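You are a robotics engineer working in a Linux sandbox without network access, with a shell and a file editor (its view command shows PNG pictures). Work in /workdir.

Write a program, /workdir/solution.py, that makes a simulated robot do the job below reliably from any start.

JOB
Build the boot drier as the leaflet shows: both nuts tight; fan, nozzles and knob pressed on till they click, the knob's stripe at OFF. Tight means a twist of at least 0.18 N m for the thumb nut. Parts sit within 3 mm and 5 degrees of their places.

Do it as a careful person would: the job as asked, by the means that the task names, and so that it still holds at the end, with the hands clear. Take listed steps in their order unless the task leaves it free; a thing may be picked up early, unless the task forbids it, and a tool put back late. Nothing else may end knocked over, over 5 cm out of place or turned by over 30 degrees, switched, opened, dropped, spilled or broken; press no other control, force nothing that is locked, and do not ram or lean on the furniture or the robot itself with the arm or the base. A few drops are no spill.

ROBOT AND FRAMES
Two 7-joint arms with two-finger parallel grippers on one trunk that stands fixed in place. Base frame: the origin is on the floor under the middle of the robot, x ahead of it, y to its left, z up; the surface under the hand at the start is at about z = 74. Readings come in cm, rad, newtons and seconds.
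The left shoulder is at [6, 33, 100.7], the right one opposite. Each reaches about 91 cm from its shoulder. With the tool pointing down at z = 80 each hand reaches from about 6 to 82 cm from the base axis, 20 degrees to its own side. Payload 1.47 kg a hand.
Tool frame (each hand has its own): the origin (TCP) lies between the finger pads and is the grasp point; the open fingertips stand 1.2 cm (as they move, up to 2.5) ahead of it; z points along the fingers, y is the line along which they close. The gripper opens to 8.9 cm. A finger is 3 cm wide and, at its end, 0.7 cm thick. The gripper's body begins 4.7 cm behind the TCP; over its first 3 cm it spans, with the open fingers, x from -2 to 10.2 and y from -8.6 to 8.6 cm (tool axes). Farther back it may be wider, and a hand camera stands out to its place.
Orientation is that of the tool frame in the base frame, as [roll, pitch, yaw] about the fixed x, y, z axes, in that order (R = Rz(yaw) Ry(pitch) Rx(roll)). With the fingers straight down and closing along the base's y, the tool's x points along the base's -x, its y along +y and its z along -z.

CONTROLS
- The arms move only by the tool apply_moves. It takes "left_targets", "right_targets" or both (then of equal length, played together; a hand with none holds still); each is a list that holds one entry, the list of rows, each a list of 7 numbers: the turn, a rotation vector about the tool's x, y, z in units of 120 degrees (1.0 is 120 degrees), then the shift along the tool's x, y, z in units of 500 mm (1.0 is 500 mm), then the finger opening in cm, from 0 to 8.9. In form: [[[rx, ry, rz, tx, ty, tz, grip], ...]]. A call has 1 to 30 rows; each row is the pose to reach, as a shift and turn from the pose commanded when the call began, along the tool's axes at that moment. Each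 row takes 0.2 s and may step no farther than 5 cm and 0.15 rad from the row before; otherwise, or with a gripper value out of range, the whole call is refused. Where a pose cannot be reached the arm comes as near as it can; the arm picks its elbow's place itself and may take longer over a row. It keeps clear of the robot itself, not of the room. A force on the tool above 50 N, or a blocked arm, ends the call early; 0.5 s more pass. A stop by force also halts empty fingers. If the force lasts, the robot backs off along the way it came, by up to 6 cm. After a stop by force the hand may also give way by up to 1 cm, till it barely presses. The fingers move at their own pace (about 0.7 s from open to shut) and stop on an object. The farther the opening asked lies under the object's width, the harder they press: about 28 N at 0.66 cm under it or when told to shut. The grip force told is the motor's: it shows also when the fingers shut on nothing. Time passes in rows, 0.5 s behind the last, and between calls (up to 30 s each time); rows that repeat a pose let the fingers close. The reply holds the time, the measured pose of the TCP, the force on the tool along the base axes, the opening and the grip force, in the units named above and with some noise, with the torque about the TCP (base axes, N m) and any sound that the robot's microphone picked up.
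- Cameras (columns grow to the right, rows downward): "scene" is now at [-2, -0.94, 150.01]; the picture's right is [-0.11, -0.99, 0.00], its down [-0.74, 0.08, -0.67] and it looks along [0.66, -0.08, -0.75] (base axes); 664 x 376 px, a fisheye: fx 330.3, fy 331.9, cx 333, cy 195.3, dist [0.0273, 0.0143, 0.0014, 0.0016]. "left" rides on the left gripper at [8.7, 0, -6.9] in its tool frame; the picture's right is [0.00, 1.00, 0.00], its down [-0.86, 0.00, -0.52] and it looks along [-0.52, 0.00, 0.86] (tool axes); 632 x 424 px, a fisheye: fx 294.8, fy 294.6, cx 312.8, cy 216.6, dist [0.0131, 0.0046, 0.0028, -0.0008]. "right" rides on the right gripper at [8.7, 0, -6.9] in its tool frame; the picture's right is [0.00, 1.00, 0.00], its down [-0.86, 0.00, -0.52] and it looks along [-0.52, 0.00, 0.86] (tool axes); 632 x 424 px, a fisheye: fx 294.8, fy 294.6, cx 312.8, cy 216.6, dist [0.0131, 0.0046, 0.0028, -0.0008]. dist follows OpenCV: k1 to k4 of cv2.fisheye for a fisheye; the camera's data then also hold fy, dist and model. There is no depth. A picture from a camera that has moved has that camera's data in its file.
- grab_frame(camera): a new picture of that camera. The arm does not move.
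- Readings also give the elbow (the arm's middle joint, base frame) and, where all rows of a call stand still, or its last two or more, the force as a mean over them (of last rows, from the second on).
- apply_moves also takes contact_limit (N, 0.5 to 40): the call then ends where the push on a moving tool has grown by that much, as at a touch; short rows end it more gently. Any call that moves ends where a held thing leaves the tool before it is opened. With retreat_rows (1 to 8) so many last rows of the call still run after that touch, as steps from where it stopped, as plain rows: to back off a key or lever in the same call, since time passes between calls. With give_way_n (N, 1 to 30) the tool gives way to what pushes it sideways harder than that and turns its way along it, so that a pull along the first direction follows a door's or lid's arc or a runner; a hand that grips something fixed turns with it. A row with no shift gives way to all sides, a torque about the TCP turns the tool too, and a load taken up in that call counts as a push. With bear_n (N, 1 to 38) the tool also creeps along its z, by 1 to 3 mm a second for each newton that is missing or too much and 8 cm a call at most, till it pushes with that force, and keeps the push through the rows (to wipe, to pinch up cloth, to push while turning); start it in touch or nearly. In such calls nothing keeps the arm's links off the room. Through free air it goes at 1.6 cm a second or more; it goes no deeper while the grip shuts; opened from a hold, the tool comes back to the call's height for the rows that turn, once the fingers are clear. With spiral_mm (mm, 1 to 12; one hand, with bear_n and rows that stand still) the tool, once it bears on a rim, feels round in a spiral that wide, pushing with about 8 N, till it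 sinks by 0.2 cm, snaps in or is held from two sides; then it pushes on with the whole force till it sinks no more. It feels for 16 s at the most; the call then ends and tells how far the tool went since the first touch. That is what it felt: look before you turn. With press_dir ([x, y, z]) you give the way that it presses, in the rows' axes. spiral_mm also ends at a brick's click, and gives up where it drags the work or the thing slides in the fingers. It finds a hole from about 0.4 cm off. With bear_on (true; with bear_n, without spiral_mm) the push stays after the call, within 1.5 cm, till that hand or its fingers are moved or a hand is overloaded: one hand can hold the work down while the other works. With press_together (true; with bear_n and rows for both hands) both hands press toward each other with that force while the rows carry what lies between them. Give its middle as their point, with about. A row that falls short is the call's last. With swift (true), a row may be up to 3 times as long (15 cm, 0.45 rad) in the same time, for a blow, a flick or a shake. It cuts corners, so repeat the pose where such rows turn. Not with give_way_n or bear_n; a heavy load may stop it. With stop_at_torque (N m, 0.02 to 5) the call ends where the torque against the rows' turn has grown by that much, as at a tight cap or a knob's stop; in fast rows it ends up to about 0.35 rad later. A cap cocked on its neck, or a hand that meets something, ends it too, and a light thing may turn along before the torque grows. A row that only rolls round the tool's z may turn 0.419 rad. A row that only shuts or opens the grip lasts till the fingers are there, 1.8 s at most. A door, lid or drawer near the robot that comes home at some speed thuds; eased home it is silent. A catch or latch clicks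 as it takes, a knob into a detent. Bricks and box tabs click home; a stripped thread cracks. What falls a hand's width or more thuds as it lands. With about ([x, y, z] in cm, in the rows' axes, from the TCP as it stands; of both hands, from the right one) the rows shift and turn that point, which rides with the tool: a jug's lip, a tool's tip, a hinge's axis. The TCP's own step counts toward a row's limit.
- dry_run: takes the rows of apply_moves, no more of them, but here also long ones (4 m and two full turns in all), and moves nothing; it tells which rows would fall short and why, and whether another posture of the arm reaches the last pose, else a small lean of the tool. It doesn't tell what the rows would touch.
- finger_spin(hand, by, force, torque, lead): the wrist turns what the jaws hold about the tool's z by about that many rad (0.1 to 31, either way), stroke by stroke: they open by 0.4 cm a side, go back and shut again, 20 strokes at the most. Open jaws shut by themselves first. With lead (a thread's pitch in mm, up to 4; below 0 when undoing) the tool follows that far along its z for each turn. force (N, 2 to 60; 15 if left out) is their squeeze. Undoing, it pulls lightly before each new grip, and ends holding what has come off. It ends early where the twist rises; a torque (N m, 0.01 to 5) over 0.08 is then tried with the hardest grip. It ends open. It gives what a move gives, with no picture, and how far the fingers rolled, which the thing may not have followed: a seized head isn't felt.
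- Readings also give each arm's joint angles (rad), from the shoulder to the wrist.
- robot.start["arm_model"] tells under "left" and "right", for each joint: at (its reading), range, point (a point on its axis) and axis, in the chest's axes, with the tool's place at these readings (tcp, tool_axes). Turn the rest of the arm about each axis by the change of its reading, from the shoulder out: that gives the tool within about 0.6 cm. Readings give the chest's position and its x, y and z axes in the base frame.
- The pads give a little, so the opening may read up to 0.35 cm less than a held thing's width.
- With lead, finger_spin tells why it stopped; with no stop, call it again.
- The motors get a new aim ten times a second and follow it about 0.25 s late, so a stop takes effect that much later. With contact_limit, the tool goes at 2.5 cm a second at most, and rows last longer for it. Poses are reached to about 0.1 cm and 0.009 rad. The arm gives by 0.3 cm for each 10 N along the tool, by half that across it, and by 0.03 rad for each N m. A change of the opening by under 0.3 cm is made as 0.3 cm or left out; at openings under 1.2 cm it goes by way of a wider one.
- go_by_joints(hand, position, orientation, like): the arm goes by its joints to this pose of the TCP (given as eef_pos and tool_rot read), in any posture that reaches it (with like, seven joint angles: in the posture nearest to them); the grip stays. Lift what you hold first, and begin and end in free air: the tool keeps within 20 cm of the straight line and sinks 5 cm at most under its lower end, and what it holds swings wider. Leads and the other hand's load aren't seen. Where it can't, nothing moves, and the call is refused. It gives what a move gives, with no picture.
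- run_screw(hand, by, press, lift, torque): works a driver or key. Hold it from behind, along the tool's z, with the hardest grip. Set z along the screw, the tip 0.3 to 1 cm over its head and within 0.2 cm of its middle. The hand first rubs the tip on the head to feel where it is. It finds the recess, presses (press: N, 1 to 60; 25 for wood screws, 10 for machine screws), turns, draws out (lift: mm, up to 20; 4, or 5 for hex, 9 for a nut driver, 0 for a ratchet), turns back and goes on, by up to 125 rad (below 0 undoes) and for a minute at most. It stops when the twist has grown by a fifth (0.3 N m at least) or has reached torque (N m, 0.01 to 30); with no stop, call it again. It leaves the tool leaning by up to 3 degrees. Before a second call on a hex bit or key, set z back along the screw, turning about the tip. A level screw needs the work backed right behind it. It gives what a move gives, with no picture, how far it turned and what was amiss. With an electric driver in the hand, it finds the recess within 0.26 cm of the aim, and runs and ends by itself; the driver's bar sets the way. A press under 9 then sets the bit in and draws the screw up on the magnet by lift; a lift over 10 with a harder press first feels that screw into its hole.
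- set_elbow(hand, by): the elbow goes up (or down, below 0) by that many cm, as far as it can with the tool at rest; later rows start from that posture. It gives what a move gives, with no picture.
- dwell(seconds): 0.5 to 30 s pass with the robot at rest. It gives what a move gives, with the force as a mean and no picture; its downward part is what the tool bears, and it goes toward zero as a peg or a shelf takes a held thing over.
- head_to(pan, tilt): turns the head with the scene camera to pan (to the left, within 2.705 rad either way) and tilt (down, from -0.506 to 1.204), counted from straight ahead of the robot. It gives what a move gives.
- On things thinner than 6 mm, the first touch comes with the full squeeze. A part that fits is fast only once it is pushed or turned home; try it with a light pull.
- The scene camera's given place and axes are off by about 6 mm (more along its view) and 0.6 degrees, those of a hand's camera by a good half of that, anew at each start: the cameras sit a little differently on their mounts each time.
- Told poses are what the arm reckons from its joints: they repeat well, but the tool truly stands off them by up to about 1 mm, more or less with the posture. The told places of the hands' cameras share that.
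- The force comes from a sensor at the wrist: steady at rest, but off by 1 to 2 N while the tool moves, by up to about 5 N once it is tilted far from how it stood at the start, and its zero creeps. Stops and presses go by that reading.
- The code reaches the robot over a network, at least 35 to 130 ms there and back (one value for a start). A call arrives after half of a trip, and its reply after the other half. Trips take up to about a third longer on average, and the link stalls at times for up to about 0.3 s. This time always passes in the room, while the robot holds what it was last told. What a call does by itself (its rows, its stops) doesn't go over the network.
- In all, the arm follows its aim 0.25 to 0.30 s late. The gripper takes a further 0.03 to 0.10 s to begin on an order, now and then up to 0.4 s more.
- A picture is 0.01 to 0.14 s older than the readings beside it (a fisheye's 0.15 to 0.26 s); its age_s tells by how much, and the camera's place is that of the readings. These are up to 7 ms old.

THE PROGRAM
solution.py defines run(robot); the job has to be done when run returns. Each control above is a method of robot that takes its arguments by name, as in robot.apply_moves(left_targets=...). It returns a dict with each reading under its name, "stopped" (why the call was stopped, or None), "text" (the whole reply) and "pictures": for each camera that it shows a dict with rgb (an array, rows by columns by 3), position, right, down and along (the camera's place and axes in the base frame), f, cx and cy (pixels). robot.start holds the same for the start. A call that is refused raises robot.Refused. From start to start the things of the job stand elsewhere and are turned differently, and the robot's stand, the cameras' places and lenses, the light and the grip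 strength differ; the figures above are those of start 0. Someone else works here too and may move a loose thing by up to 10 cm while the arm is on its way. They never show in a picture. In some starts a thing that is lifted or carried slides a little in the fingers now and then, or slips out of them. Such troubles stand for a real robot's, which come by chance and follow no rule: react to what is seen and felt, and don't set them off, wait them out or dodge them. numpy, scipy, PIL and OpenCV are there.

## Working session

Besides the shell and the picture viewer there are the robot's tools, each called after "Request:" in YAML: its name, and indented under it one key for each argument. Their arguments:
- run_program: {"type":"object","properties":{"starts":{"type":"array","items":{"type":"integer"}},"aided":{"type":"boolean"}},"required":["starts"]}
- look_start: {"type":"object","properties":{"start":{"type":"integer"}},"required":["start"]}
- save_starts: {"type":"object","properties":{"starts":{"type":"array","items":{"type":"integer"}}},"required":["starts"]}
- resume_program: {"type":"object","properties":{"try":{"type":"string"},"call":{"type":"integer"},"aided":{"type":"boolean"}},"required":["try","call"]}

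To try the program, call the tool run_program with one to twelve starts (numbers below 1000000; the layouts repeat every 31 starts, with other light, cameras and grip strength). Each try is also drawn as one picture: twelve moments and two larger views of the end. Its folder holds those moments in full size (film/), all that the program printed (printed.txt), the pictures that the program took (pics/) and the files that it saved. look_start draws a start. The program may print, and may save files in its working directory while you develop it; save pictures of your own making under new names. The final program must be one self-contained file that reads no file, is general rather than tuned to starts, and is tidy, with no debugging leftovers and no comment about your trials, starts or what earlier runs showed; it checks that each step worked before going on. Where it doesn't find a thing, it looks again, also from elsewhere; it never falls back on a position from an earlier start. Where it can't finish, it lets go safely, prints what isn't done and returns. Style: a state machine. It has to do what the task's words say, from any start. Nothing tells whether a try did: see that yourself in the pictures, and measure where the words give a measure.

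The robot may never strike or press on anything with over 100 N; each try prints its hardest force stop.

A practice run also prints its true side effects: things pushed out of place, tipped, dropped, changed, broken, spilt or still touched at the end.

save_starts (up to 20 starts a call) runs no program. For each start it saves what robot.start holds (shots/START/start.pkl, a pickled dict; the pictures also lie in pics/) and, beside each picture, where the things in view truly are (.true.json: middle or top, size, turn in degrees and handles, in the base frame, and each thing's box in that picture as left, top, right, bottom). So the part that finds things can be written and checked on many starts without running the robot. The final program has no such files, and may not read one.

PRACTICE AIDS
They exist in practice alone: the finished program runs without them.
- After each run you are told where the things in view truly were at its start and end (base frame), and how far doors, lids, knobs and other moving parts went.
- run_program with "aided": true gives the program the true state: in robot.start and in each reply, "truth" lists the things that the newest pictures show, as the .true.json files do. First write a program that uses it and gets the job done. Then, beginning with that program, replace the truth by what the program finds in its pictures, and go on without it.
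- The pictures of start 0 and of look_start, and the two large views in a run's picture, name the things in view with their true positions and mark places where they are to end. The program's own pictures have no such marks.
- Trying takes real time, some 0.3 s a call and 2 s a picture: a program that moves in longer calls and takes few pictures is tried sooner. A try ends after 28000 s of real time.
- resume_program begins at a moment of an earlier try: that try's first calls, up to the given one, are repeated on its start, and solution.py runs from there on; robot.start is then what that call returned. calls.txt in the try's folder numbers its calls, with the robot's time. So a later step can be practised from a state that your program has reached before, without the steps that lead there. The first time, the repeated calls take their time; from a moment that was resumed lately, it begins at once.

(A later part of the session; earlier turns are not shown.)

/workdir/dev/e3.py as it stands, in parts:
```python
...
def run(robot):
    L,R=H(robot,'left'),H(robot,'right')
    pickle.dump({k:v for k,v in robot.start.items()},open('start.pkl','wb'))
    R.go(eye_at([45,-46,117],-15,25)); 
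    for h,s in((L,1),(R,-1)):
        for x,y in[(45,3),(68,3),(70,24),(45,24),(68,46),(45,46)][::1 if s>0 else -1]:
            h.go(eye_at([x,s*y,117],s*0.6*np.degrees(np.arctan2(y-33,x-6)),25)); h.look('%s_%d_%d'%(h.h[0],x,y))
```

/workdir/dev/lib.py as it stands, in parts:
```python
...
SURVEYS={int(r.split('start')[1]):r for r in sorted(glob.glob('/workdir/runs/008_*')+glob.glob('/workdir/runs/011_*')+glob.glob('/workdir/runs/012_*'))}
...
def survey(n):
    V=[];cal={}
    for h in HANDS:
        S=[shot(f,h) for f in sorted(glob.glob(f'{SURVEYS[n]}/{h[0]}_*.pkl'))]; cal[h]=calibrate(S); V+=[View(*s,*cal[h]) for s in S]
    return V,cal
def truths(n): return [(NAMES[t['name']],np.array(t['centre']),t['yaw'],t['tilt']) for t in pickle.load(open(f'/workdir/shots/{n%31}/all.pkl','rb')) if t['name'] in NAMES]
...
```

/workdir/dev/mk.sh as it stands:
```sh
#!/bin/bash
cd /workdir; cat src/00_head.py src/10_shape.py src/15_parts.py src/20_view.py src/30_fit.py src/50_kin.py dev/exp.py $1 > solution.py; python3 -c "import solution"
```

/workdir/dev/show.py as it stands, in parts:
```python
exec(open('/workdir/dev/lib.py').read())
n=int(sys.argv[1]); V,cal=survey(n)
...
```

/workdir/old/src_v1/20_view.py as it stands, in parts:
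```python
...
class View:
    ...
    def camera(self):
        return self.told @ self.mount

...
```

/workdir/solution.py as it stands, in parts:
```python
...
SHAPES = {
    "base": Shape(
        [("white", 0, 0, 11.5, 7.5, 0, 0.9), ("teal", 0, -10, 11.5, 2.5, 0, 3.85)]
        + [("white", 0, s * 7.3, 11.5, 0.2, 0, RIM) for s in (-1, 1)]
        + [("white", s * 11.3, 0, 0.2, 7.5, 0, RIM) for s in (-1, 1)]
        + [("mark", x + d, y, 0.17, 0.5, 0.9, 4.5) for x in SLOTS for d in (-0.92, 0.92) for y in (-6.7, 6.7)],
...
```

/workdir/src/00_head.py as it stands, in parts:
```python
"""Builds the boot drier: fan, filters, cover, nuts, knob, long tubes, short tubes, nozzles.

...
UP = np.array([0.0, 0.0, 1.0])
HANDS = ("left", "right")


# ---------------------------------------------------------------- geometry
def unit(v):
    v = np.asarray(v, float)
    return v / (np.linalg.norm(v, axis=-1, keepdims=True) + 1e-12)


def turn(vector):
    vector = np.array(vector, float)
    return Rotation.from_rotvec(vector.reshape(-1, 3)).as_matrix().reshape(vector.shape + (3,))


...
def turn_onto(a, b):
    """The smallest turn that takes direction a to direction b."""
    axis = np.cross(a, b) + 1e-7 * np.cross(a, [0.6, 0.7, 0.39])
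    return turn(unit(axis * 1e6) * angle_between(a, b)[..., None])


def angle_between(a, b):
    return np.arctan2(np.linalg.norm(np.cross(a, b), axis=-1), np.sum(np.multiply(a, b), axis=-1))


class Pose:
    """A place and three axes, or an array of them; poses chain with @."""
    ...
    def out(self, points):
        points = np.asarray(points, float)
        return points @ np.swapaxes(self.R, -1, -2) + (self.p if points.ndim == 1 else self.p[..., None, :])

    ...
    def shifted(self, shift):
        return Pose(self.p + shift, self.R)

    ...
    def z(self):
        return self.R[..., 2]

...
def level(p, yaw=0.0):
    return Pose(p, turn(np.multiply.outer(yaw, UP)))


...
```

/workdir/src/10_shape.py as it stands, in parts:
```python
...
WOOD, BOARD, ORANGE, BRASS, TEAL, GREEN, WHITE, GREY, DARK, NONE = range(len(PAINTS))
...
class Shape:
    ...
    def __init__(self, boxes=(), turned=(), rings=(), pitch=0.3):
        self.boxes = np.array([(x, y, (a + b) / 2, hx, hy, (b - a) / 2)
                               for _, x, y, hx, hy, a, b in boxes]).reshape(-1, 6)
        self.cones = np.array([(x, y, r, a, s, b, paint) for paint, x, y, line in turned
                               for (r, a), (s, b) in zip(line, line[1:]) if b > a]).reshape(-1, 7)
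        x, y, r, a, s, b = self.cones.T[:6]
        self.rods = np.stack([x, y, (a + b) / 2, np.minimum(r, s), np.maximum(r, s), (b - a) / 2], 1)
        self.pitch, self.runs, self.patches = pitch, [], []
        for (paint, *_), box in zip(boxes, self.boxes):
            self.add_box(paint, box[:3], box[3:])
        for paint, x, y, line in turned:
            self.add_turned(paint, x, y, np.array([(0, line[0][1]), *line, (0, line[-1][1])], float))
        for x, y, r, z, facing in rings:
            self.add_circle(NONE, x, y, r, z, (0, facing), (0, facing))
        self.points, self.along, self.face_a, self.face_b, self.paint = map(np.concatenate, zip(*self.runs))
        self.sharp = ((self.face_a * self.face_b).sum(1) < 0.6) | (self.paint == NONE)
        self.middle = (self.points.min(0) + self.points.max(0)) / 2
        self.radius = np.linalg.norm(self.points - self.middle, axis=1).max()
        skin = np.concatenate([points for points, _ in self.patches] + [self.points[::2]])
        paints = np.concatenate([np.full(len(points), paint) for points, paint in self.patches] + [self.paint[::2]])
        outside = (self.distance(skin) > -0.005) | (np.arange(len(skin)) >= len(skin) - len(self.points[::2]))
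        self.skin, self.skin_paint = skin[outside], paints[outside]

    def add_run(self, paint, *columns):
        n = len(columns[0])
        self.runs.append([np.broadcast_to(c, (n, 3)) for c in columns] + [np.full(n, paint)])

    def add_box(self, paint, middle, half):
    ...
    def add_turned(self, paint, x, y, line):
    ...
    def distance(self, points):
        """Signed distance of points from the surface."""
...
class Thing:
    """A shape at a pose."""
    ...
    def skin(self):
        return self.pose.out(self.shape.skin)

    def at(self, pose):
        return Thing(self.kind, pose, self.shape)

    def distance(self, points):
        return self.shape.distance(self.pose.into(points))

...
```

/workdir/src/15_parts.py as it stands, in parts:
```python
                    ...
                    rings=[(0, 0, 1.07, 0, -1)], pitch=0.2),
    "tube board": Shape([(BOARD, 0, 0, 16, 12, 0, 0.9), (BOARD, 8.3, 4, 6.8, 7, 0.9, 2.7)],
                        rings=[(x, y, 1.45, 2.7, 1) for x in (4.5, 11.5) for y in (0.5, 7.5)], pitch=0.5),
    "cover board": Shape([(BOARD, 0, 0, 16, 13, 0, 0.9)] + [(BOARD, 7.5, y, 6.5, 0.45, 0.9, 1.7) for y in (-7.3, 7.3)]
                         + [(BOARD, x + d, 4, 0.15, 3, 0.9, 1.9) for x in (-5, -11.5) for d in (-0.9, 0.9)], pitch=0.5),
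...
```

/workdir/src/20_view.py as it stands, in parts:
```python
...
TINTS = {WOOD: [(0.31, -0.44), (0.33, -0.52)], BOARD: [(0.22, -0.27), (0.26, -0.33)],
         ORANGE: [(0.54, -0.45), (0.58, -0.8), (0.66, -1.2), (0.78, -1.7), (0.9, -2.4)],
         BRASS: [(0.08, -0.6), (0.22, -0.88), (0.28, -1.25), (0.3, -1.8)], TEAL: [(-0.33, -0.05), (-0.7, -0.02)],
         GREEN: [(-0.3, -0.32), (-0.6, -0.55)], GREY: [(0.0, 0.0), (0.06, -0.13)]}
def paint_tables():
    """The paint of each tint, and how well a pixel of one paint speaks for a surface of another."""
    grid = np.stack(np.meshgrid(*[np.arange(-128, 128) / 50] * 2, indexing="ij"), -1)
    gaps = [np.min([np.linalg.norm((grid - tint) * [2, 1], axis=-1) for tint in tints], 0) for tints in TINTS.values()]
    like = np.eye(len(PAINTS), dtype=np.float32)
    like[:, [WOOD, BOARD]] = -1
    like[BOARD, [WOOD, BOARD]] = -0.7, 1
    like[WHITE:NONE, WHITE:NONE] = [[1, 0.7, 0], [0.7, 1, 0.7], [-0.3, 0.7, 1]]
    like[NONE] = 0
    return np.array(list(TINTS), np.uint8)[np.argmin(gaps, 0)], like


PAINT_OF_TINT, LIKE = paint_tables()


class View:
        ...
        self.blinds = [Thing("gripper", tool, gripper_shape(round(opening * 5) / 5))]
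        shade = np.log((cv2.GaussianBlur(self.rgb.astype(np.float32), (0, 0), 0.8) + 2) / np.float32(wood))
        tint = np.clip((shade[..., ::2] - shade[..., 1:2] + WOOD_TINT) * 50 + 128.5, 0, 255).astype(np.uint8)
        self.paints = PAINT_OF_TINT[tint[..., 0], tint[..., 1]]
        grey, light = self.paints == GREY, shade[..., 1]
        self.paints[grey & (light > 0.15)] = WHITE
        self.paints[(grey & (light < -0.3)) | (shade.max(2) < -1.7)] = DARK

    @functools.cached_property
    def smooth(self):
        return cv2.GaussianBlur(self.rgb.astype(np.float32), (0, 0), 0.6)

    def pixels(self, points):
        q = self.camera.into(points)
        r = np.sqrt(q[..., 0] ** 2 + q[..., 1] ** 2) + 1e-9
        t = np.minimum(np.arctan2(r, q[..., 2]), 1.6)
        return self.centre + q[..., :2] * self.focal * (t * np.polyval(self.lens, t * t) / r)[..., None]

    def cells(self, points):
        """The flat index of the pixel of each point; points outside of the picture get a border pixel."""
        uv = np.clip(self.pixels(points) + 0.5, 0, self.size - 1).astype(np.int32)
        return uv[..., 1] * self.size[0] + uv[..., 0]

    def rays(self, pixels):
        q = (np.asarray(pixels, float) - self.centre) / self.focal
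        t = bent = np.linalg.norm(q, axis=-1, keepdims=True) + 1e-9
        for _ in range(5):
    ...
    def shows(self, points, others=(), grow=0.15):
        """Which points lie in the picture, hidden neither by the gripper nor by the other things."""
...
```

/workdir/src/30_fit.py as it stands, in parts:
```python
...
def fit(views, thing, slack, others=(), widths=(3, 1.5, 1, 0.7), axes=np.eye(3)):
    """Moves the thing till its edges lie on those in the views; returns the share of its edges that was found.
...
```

View /workdir/pics/a.png

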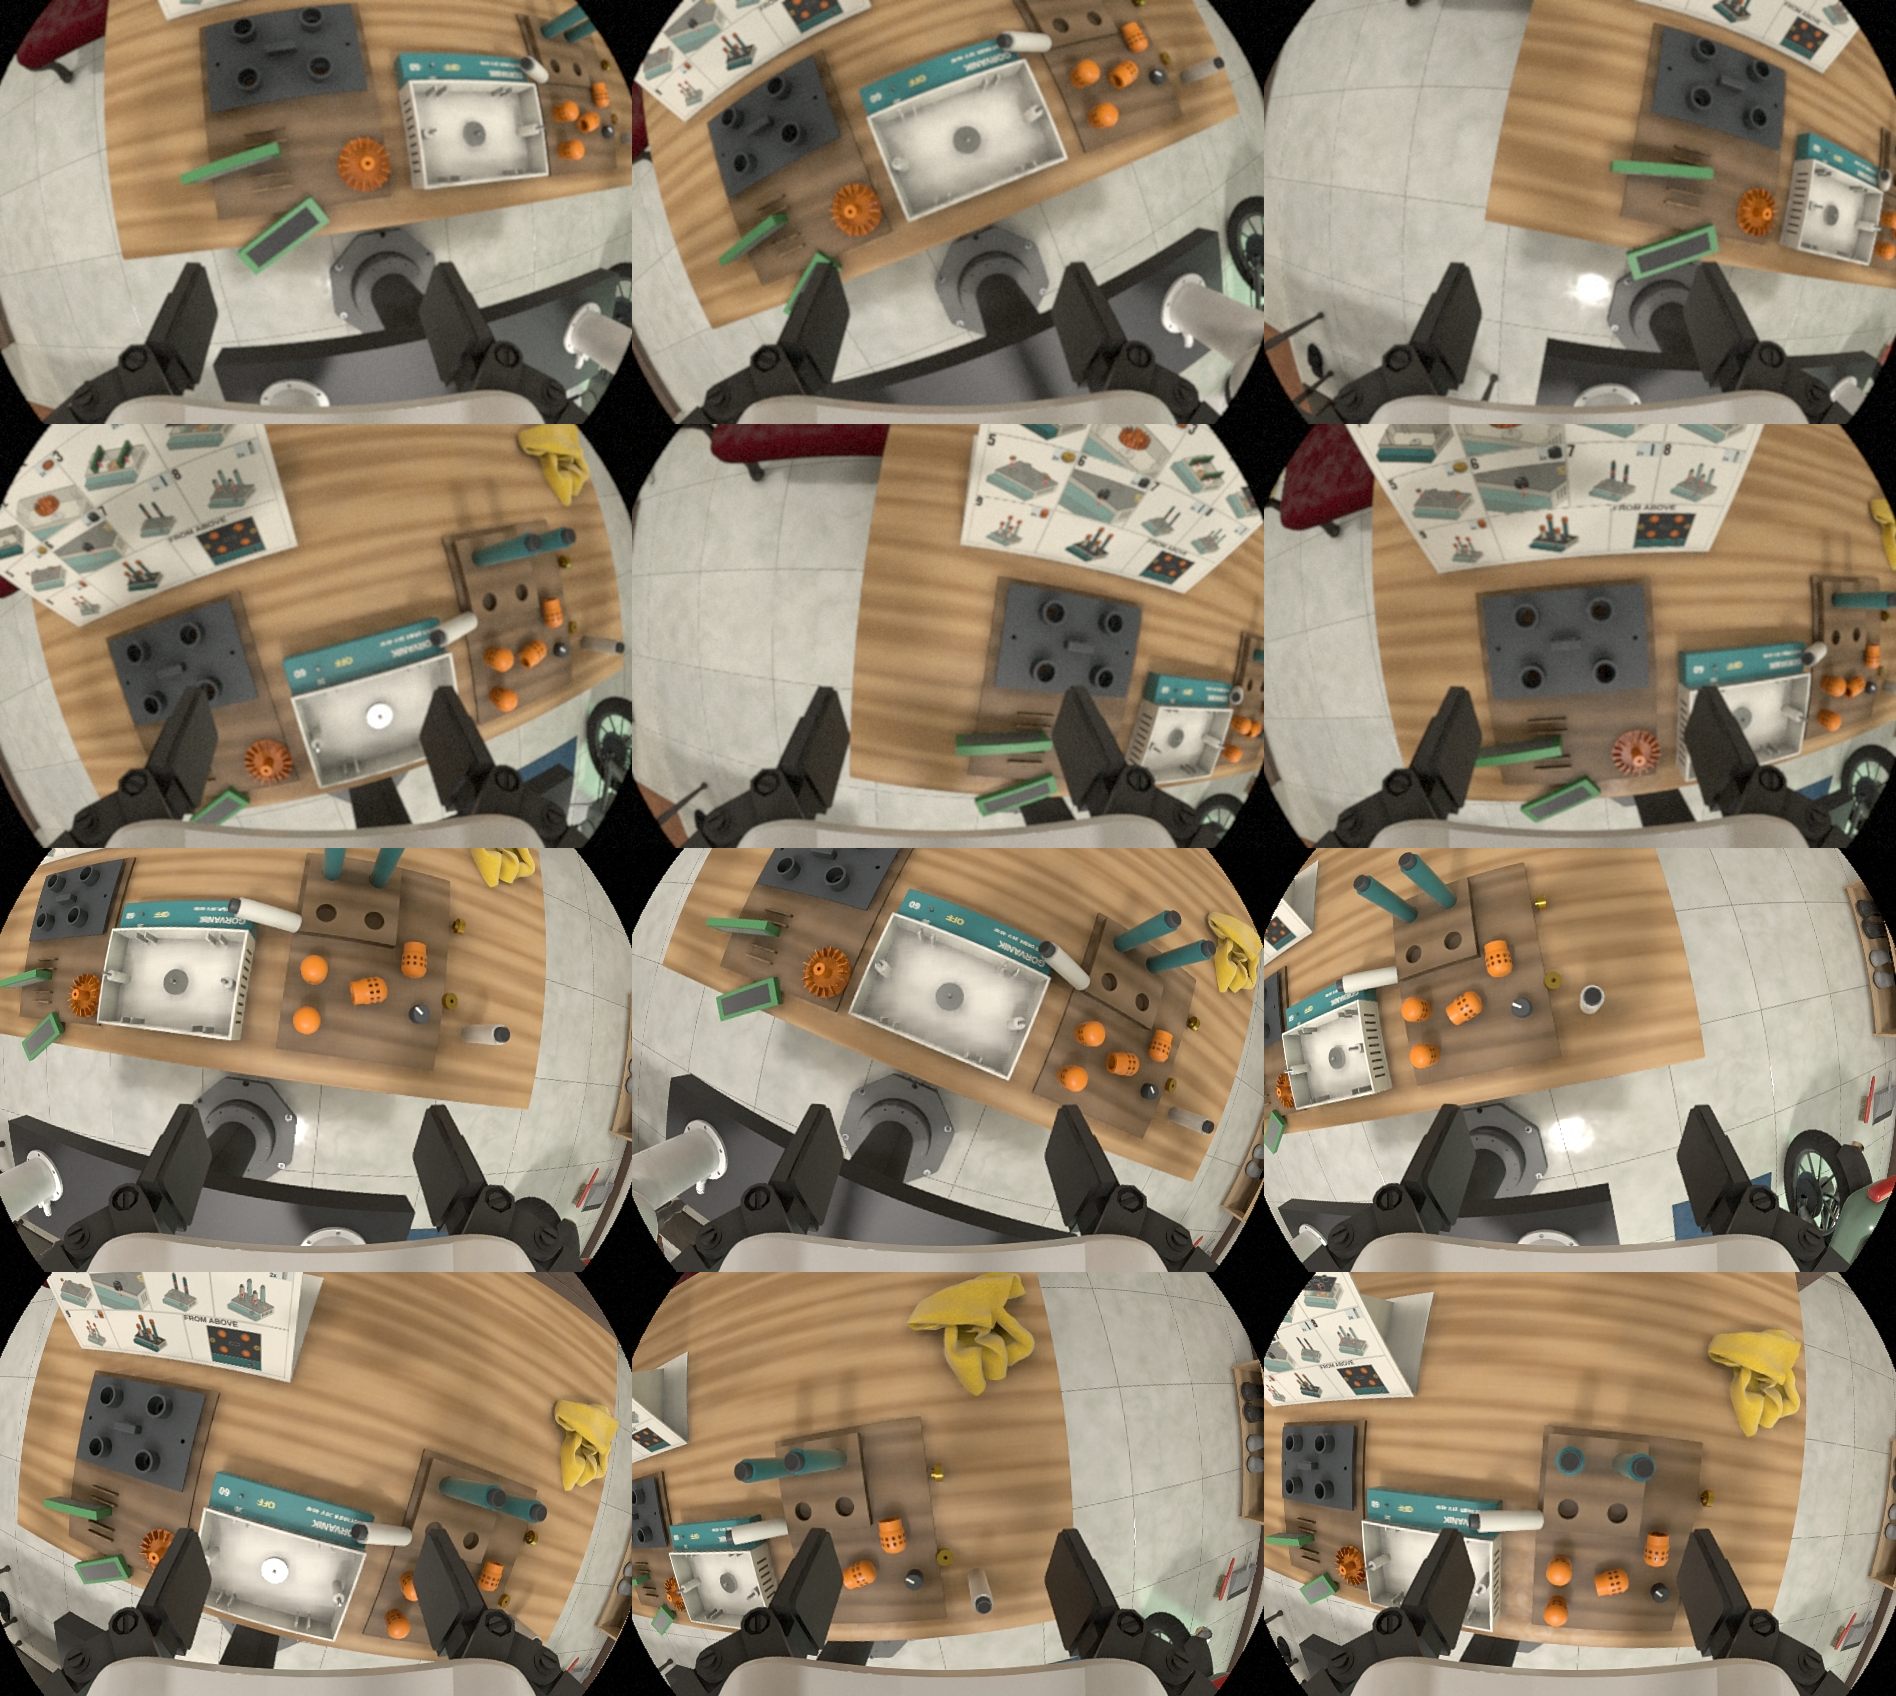

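```bash
cd /workdir && python3 - <<'EOF'
import re
s=open('src/10_shape.py').read()
s=s.replace("""        self.pitch, self.runs, self.patches = pitch, [], []
        for (paint, *_), box in zip(boxes, self.boxes):
            self.add_box(paint, box[:3], box[3:])
        for paint, x, y, line in turned:
            self.add_turned(paint, x, y, np.array([(0, line[0][1]), *line, (0, line[-1][1])], float))
""","""        self.pitch, self.runs, self.patches, self.pieces = pitch, [], [], []
        for (paint, *_), box in zip(boxes, self.boxes):
            self.add_box(paint, box[:3], box[3:])
            self.pieces.append((paint, np.concatenate([run[0] for run in self.runs[-12:]])))
        for paint, x, y, line in turned:
            self.add_turned(paint, x, y, np.array([(0, line[0][1]), *line, (0, line[-1][1])], float))
            self.pieces.append((paint, np.concatenate([run[0] for run in self.runs[-len(line):]])))
""")
s=s.replace("""    def add_run(self, paint, *columns):""","""    @functools.cached_property
    def probes(self):
        \"\"\"Points around the middle, on the skin (weight above 0) and just clear of it (below 0), with their paints.\"\"\"
        inner = CHANCE.permutation(np.flatnonzero(self.skin_paint != NONE))[:120]
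        near = np.repeat(inner, 20)
        outer = self.skin[near] + 1.2 * unit(CHANCE.normal(size=(len(near), 3)))
        clear = CHANCE.permutation(np.flatnonzero(self.distance(outer) > 0.9))[:120]
        weights = np.r_[np.full(len(inner), 1 / len(inner)), np.full(len(clear), -0.6 / len(clear))]
        return np.vstack([self.skin[inner], outer[clear]]) - self.middle, self.skin_paint[np.r_[inner, near[clear]]], weights

    def add_run(self, paint, *columns):""")
open('src/10_shape.py','w').write(s)
s=open('src/00_head.py').read()
s=s.replace('HANDS = ("left", "right")\n','HANDS = ("left", "right")\nCHANCE = np.random.default_rng(1)\n')
open('src/00_head.py','w').write(s)
EOF
cat > src/40_find.py <<'EOF'
# ---------------------------------------------------------------- finding things

ON_SIDE, ON_END, UPSIDE_DOWN = turn([0, np.pi / 2, 0]), turn([np.pi / 2, 0, 0]), turn([np.pi, 0, 0])
ROUND_RESTS = [np.eye(3), ON_SIDE, UPSIDE_DOWN]

# For each kind: how many there are, the paint that gives it away, and the ways it can rest on a level top.
KINDS = {"long tube": (2, TEAL, ROUND_RESTS), "base": (1, TEAL, [np.eye(3)]), "cover": (1, DARK, [np.eye(3)]),
         "fan": (1, ORANGE, ROUND_RESTS), "filter": (2, GREEN, [np.eye(3), ON_SIDE, ON_END]),
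         "nozzle": (4, ORANGE, ROUND_RESTS), "short tube": (2, WHITE, ROUND_RESTS), "nut": (2, BRASS, ROUND_RESTS),
         "knob": (1, DARK, ROUND_RESTS), "tube board": (1, BOARD, [np.eye(3)]), "cover board": (1, BOARD, [np.eye(3)])}
FURNITURE = ("base", "tube board", "cover board")


def lattice(low, high, pitch):
    return np.stack(np.meshgrid(*[np.arange(a, b + 1e-6, pitch) for a, b in zip(low, high)], indexing="ij"), -1)


def best_views(views, thing, others=(), n=6):
    """The views that show most of the thing, near and unhidden."""
    points = thing.pose.out(thing.shape.probes[0][:40] + thing.shape.middle)
    worth = [view.shows(points, others).mean() / np.linalg.norm(view.camera.p - thing.middle) for view in views]
    return [views[k] for k in np.argsort(worth)[::-1][:n] if worth[k] > 0.3 * max(worth)]


def settle(thing):
    """Lays a thing that seems to rest on a level top exactly onto it; tells whether it did."""
    up = thing.pose.R[2]
    for rest in KINDS[thing.kind][2]:
        if thing.kind == "filter":
            wanted = rest[2] * np.sign(rest[2] @ up)
        else:
            wanted = unit(up * [1, 1, 0]) if rest is ON_SIDE else rest[2]
        if angle_between(up, wanted) < 0.05 + 0.09 / thing.shape.radius:
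            R = thing.pose.R @ turn_onto(wanted, up)
            pose = Pose(thing.middle - R @ thing.shape.middle, R)
            gaps = LEVELS - pose.out(thing.shape.points)[:, 2].min()
            gap = gaps[np.abs(gaps).argmin()]
            if abs(gap) < 0.35 or thing.kind in FURNITURE:
                thing.pose = pose.shifted(gap * UP)
                return True
    return False


class Ground:
    """The table's top as a map of 1 cm cells: where it is, and how high the unknown things on it may stand."""

    LOW = np.array([10.0, -90.0, TABLE])
    CELLS = lattice(LOW, (120, 90, TABLE), 1.0)[:, :, 0]

    def __init__(self, wood):
        parts, _ = ndimage.label(ndimage.binary_opening(wood, iterations=2))
        largest = parts == np.bincount(parts.flat)[1:].argmax() + 1
        self.outline = cv2.convexHull(np.argwhere(largest).astype(np.int32)[:, ::-1])
        self.top = cv2.fillConvexPoly(np.zeros(wood.shape, np.uint8), self.outline, 1) > 0
        self.inland = ndimage.distance_transform_edt(np.pad(self.top, 1))[1:-1, 1:-1]
        self.height = np.full(wood.shape, TABLE)

    def note_clutter(self, strange):
        strange = ndimage.binary_opening(strange & np.maximum.accumulate(self.inland > 3, axis=0))
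        depth = ndimage.distance_transform_edt(ndimage.binary_dilation(strange))
        self.height = TABLE + np.where(depth > 0, np.minimum(2 + 1.8 * depth, 30), 0)

    def read(self, layer, points):
        i, j = np.moveaxis(np.clip(points[..., :2] - self.LOW[:2] + 0.5, 0, np.subtract(layer.shape, 1)).astype(int), -1, 0)
        return layer[i, j]


class Search:
    """Finds things by their paints in several views. What is accounted for is painted out, so it isn't found again."""

    def __init__(self, views, ground=None):
        self.views, self.maps, self.known = views, [view.paints.copy() for view in views], []
        for view, paints in zip(views, self.maps):
            rows, columns = np.ogrid[:paints.shape[0], :paints.shape[1]]
            paints[np.hypot(columns - view.centre[0], rows - view.centre[1]) > 1.05 * view.focal[0]] = NONE
            paints[[0, -1]] = paints[:, [0, -1]] = NONE
            for thing in view.blinds:
                self.paint_out(view, paints, thing, 15)
        self.ground = ground or Ground(self.counts(Ground.CELLS)[..., [WOOD, BOARD]].sum(-1) > 0.55)
        self.unmasked = [paints.copy() for paints in self.maps]
        for view, paints in zip(views, self.maps):
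            rays = view.rays(lattice((1.5, 1.5), view.size[::-1], 4)[..., ::-1])
            feet = view.camera.p + rays * (view.camera.p[2] - TABLE) / np.maximum(-rays[..., 2:], 0.01)
            floor = np.kron(self.ground.read(self.ground.inland, feet) < 1.5, np.ones((4, 4), bool))
            paints[floor & (paints >= WHITE)] = NONE

    @staticmethod
    def paint_out(view, paints, thing, margin=5):
        masks = {}
        for paint, points in thing.shape.pieces:
            outline = cv2.convexHull(np.int32(view.pixels(thing.pose.out(points)) + 0.5))
            mask = masks.setdefault(paint, np.zeros_like(paints))
            cv2.polylines(cv2.fillConvexPoly(mask, outline, 1), [outline], True, 1, margin)
        for paint, mask in masks.items():
            paints[(mask > 0) & ACCOUNTS_FOR[paint][paints]] = NONE

    def accept(self, thing):
        self.known.append(thing)
        if "board" not in thing.kind:
            for view, paints in zip(self.views * 2, self.maps + self.unmasked):
                self.paint_out(view, paints, thing)

    def counts(self, points, maps=None):
        """For each point, the share of the views that show each paint there."""
        seen = np.stack([paints.take(view.cells(points)) for view, paints in zip(self.views, maps or self.maps)])
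        counts = np.stack([(seen == paint).sum(0, np.float32) for paint in range(NONE)], -1)
        return counts / (counts.sum(-1, keepdims=True) + 0.7)

    def seeds(self, kind):
        """Places where the views agree on the kind's paint, best first."""
        shape, paint = SHAPES[kind], KINDS[kind][1]
        corners = self.ground.CELLS[self.ground.top]
        grid = lattice(corners.min(0) + (-4, 0, 0.8), corners.max(0) + (0, 0, 1 if paint == BOARD else 9), 1.0)
        votes = np.maximum(self.counts(grid) @ LIKE[paint, :NONE], 0) ** 2
        size = 0.3 * shape.radius if kind in ("cover", "fan") or paint == BOARD else 1.5 if kind == "base" else 0.6
        votes = ndimage.gaussian_filter(votes, (size, size, 0.5)) - 0.8 * ndimage.gaussian_filter(votes, (4 * size, 4 * size, 0.5))
        found = []
        while len(found) < KINDS[kind][0] + 5 and votes.max() > 0.03:
            found.append(grid[np.unravel_index(votes.argmax(), votes.shape)])
            votes[np.linalg.norm((grid - found[-1])[..., :2], axis=-1) < max(2.5, 0.5 * shape.radius)] = 0
        return found

    def guesses(self, kind, seed):
        """Poses near the seed that suit the paints: the best for each way of resting, and the best of any tilt."""
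        shape = SHAPES[kind]
        points, paints, weights = shape.probes
        pitch, reach = np.clip(shape.radius / 14, 0.25, 0.8), 1.7 * shape.radius + 2
        low = np.array([seed[0] - reach, seed[1] - reach, TABLE - 1.5])
        high = np.array([seed[0] + reach, seed[1] + reach, seed[2] + min(reach, 8 if kind in FURNITURE else 15)])
        votes = self.counts(lattice(low, high, pitch)) @ LIKE[:, :NONE].T

        def worth(poses):
            cells = np.clip((poses.out(points) - low) / pitch + 0.5, 0, np.subtract(votes.shape[:3], 1)).astype(int)
            found = votes[cells[..., 0], cells[..., 1], cells[..., 2], paints]
            return np.maximum(found, np.where(weights > 0, -1, 0)) @ weights

        found = []
        for rest in KINDS[kind][2] + [None] * (kind not in FURNITURE):
            R = turn(CHANCE.normal(size=(1500, 3)) * 3) if rest is None else level(0 * UP, CHANCE.uniform(0, 7, 1500)).R @ rest
            places = seed + CHANCE.normal(size=(1500, 3)) * shape.radius * (0.4, 0.4, 0.2)
            if rest is not None:
                places[:, 2] = CHANCE.choice(LEVELS[:1 if kind in FURNITURE else 2], 1500) - ((shape.points - shape.middle) @ rest[2]).min()
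            poses = Pose(places, R)
            for step in (0.3, 0.2, 0.12, 0.08, 0.05, 0.03):
                poses = poses[np.argsort(-worth(poses))[:20].repeat(20)]
                shift, spin = CHANCE.normal(size=(2, 400, 3)) * step * (np.arange(400) % 20 > 0)[:, None]
                if rest is not None:
                    shift, spin = shift * (1 - UP), spin * UP
                poses = Pose(poses.p + shift * shape.radius * 0.6, turn(spin) @ poses.R)
            values = worth(poses)
            found.append((values.max(), Thing(kind, poses[values.argmax()] @ Pose(-shape.middle))))
        return found

    def refined(self, thing):
        """Fits the thing to its edges; returns how well edges and paints bear it out."""
        others = [other for other in self.known if "board" not in other.kind]
        views = best_views(self.views, thing, others)
        tilt = 1e-3 if thing.kind in FURNITURE else 0.25
        wide = (6, 4) if thing.shape.radius > 10 else ()
        support = fit(views, thing, [1, 1, 0.5, tilt, tilt, 0.25], others, wide + (3, 2, 1.5, 1, 0.7))
        points, paints, weights = thing.shape.probes
        found = (self.counts(thing.pose.out(points + thing.shape.middle)) * LIKE[paints, :NONE]).sum(1)
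        return support * max(np.maximum(found, np.where(weights > 0, -1, 0)) @ weights, 0) ** 0.5 * (1.06 if settle(thing) else 1)

    def find(self, kind, n):
        """Up to n more things of a kind."""
        guesses = sorted((guess for seed in self.seeds(kind) for guess in self.guesses(kind, seed)), key=lambda g: -g[0])
        found = []
        while guesses and len(found) < n:
            tried = [thing for value, thing in guesses[:5] if value > 0.6 * guesses[0][0]]
            tried += [flipped(thing) for thing in tried if kind not in FURNITURE and abs(thing.pose.z[2]) < 0.9]
            if not tried:
                break
            values = [self.refined(thing) for thing in tried]
            best = tried[np.argmax(values)]
            best.value = max(values)
            found.append(best)
            self.accept(best)
            guesses = [guess for guess in guesses if np.mean(best.distance(guess[1].skin) < 0.3) < 0.25]
        return found


def flipped(thing):
    return thing.at(thing.pose @ Pose(thing.shape.middle, UPSIDE_DOWN) @ Pose(-thing.shape.middle))


EOF
python3 - <<'EOF'
s=open('/workdir/src/20_view.py').read()
s=s.replace("""    like[NONE] = 0
    return np.array(list(TINTS), np.uint8)[np.argmin(gaps, 0)], like


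PAINT_OF_TINT, LIKE = paint_tables()""","""    like[NONE] = 0
    accounts = like > 0
    accounts[NONE] = accounts[:, DARK] = accounts[[GREEN, ORANGE], BRASS] = accounts[DARK, WHITE] = True
    return np.array(list(TINTS), np.uint8)[np.argmin(gaps, 0)], like, accounts


PAINT_OF_TINT, LIKE, ACCOUNTS_FOR = paint_tables()""")
s=s.replace('''"""The paint of each tint, and how well a pixel of one paint speaks for a surface of another."""''','''"""The paint of each tint, how well a pixel's paint speaks for a surface's, and which pixels a surface may give."""''')
open('/workdir/src/20_view.py','w').write(s)
EOF
sed -i '1s/.*/import os\nos.environ["OMP_NUM_THREADS"]=os.environ["OPENBLAS_NUM_THREADS"]="1"\nimport pickle,glob,sys,time/' dev/lib.py
cat > dev/t2.py <<'EOF'
exec(open('/workdir/dev/lib.py').read())
cv2.setNumThreads(1)
for n in [int(a) for a in sys.argv[1:]] or SURVEYS:
    V,cal=survey(n); t0=time.time(); S=Search(V); T=truths(n); out=[]; vals=[]
    for k,(cnt,_,_) in KINDS.items():
        F=S.find(k,cnt)
        if len(F)<cnt: out.append(f'MISSING {k}')
        vals.append(k[:2]+k[-1]+' '+' '.join('%02d'%(100*f.value) for f in F))
        for f in F:
            if 'board' in k:
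                c=np.mean([c for kk,c,y,t in T if kk=='long tube'],0)+((-11.5,-4,0) if k=='tube board' else (-11.5,53,0)); e=(f.pose.p-c)[:2]
                if np.abs(e).max()>.5 or abs(f.pose.yaw)>.03: out.append(f'{k} {e} {np.degrees(f.pose.yaw):.0f}')
                continue
            _,c,y,t=min((x for x in T if x[0]==k),key=lambda x:np.linalg.norm(x[1]-f.middle)); tilt=np.degrees(angle_between(f.pose.z,UP))
            if k=='filter' and abs(180-tilt-t)<abs(tilt-t): tilt=180-tilt
            if np.abs(c-f.middle).max()>.45 or abs(tilt-t)>7: out.append(f'{k} at {c} err {f.middle-c} tilt {tilt:.0f}/{t} v{f.value:.2f}')
    print(n,n%31,'%.0fs'%(time.time()-t0),'|'.join(vals)); [print('     ',o) for o in out]; sys.stdout.flush()
    pickle.dump([(t.kind,t.pose.p,t.pose.R) for t in S.known],open(f'/workdir/dev/found/{n}.pkl','wb'))
EOF
mkdir -p dev/found; (python3 dev/t2.py 31 33 > /tmp/a.txt 2>&1 & python3 dev/t2.py 51 38 > /tmp/b.txt 2>&1; wait); cat /tmp/a.txt /tmp/b.txt
```

```text
31 0 46s loe 24 30|bae 37|cor 39|fan 44|fir 43 36|noe 71 71 68 66|she 50 23|nut 30 26|knb 23|tud 10|cod 10
      long tube at [ 69.  -23.5  82.5] err [-8.68 25.52 -7.06] tilt 99/0 v0.24
      fan at [46.6 16.6 76.6] err [ 0.12 -0.06 -2.41] tilt 169/0 v0.45
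      short tube at [ 60.  -15.2  78.6] err [18.49 36.02 -3.21] tilt 90/58 v0.23
      nut at [ 65.1 -44.4  75.2] err [21.69  0.18  1.66] tilt 117/90 v0.30
      nut at [ 65.1 -44.4  75.2] err [ 14.18 -10.69  -0.23] tilt 42/90 v0.26
      knob at [ 49.5 -39.   75.9] err [30.43 65.78  1.68] tilt 173/0 v0.24
      tube board [-8.34 54.16] -90
      cover board [-1.31  0.3 ] -0
33 2 41s loe 23 17|bae 34|cor 37|fan 49|fir 29 26|noe 66 63 60 46|she 22 19|nut 24 23|knb 23|tud 09|cod 04
      long tube at [64.  -8.5 82.5] err [-11.07  28.82  -4.84] tilt 87/0 v0.23
      cover at [59.8 41.7 77.1] err [ 0.02 -0.23 -2.41] tilt 179/0 v0.37
      fan at [44.9 32.7 76.6] err [-0.13 -0.06 -2.75] tilt 175/0 v0.49
      nozzle at [41.3 -3.8 76.7] err [-0.06 -0.1  -0.1 ] tilt 46/90 v0.47
      short tube at [ 52.9 -32.6  79.1] err [22.43 66.72 -3.71] tilt 90/0 v0.23
      short tube at [ 52.9 -32.6  79.1] err [28.66 89.44 -1.6 ] tilt 150/0 v0.20
      nut at [ 50.1 -26.2  75.6] err [ 22.2  -10.56  -1.23] tilt 51/0 v0.24
      nut at [ 50.1 -26.2  75.6] err [ 25.7  -10.19   8.15] tilt 107/0 v0.24
      knob at [ 43.3 -22.9  75.9] err [34.17 62.37  2.95] tilt 35/0 v0.24
      tube board [-4.21  0.12] 180
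      cover board [ -6.43 -57.33] -0
51 20 43s loe 28 26|bae 40|cor 46|fan 46|fir 37 37|noe 70 69 67 65|she 51 40|nut 31 27|knb 23|tud 10|cod 22
      long tube at [ 74.  -23.5  82.5] err [-16.3   14.48  -5.77] tilt 89/0 v0.29
      cover at [69.  31.5 77.1] err [ 0.2   0.12 -2.55] tilt 178/3 v0.46
      nut at [ 68.5 -48.8  74.7] err [23.52  4.43  2.13] tilt 122/0 v0.32
      nut at [ 68.5 -48.8  74.7] err [15.88 -6.41 -0.06] tilt 33/0 v0.27
      knob at [ 50.7 -47.8  75. ] err [35.08 78.96  3.1 ] tilt 107/0 v0.24
      tube board [-4.4  47.05] -0
38 7 42s loe 26 21|bae 31|cor 39|fan 43|fir 32 30|noe 69 61 63 60|she 23 16|nut 29 30|knb 22|tud 15|cod 08
      long tube at [ 64.  -18.5  82.5] err [-23.47  14.6   -4.85] tilt 88/0 v0.26
      short tube at [ 57.  -18.5  80. ] err [17.92 49.02 -4.61] tilt 90/0 v0.23
      short tube at [ 57.  -18.5  80. ] err [15.87 68.78 -5.18] tilt 81/0 v0.17
      nut at [ 55.3 -40.5  74.7] err [16.82 -6.01 -0.33] tilt 22/0 v0.30
      nut at [ 55.3 -40.5  74.7] err [ 23.46 -14.67   1.21] tilt 118/0 v0.31
      knob at [ 50.1 -30.8  75.9] err [25.35 67.74  2.43] tilt 87/0 v0.23
      tube board [-4.11  0.15] 180
      cover board [ -4.07 -57.92] 0
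```

```bash
cd /workdir && cat > dev/t3.py <<'EOF'
exec(open('/workdir/dev/lib.py').read())
rows=[]
for n in (31,33,38,51,45,57):
    V,cal=survey(n); S=Search(V)
    G=lattice((25,-75,74.9),(100,75,74.9),.4)[:,:,0]
    c=S.counts(G)
    L=[]
    for v,m in zip(V,S.unmasked):
        i=v.cells(G); lab=m.take(i); g=np.log(v.smooth.reshape(-1,3)[i]+2); ok=lab<=BOARD
        g=g-np.median(g[ok],0); g[~ok]=np.nan; L.append(g)
    M=np.nanmedian(L,0)
    a=np.clip(np.nan_to_num(M[...,0],nan=-9)*300+150,0,255); b=np.clip(np.nan_to_num(M[...,0]-M[...,2],nan=-9)*700+150,0,255)
    rows.append(np.hstack([x[::-1,::-1] for x in (c[...,BOARD]*255,a,b,c[...,:2].sum(-1)*255)]))
cv2.imwrite('pics/a.png',np.vstack(rows))
EOF
python3 dev/t3.py 2>/dev/null
```

```text
(no output)
```

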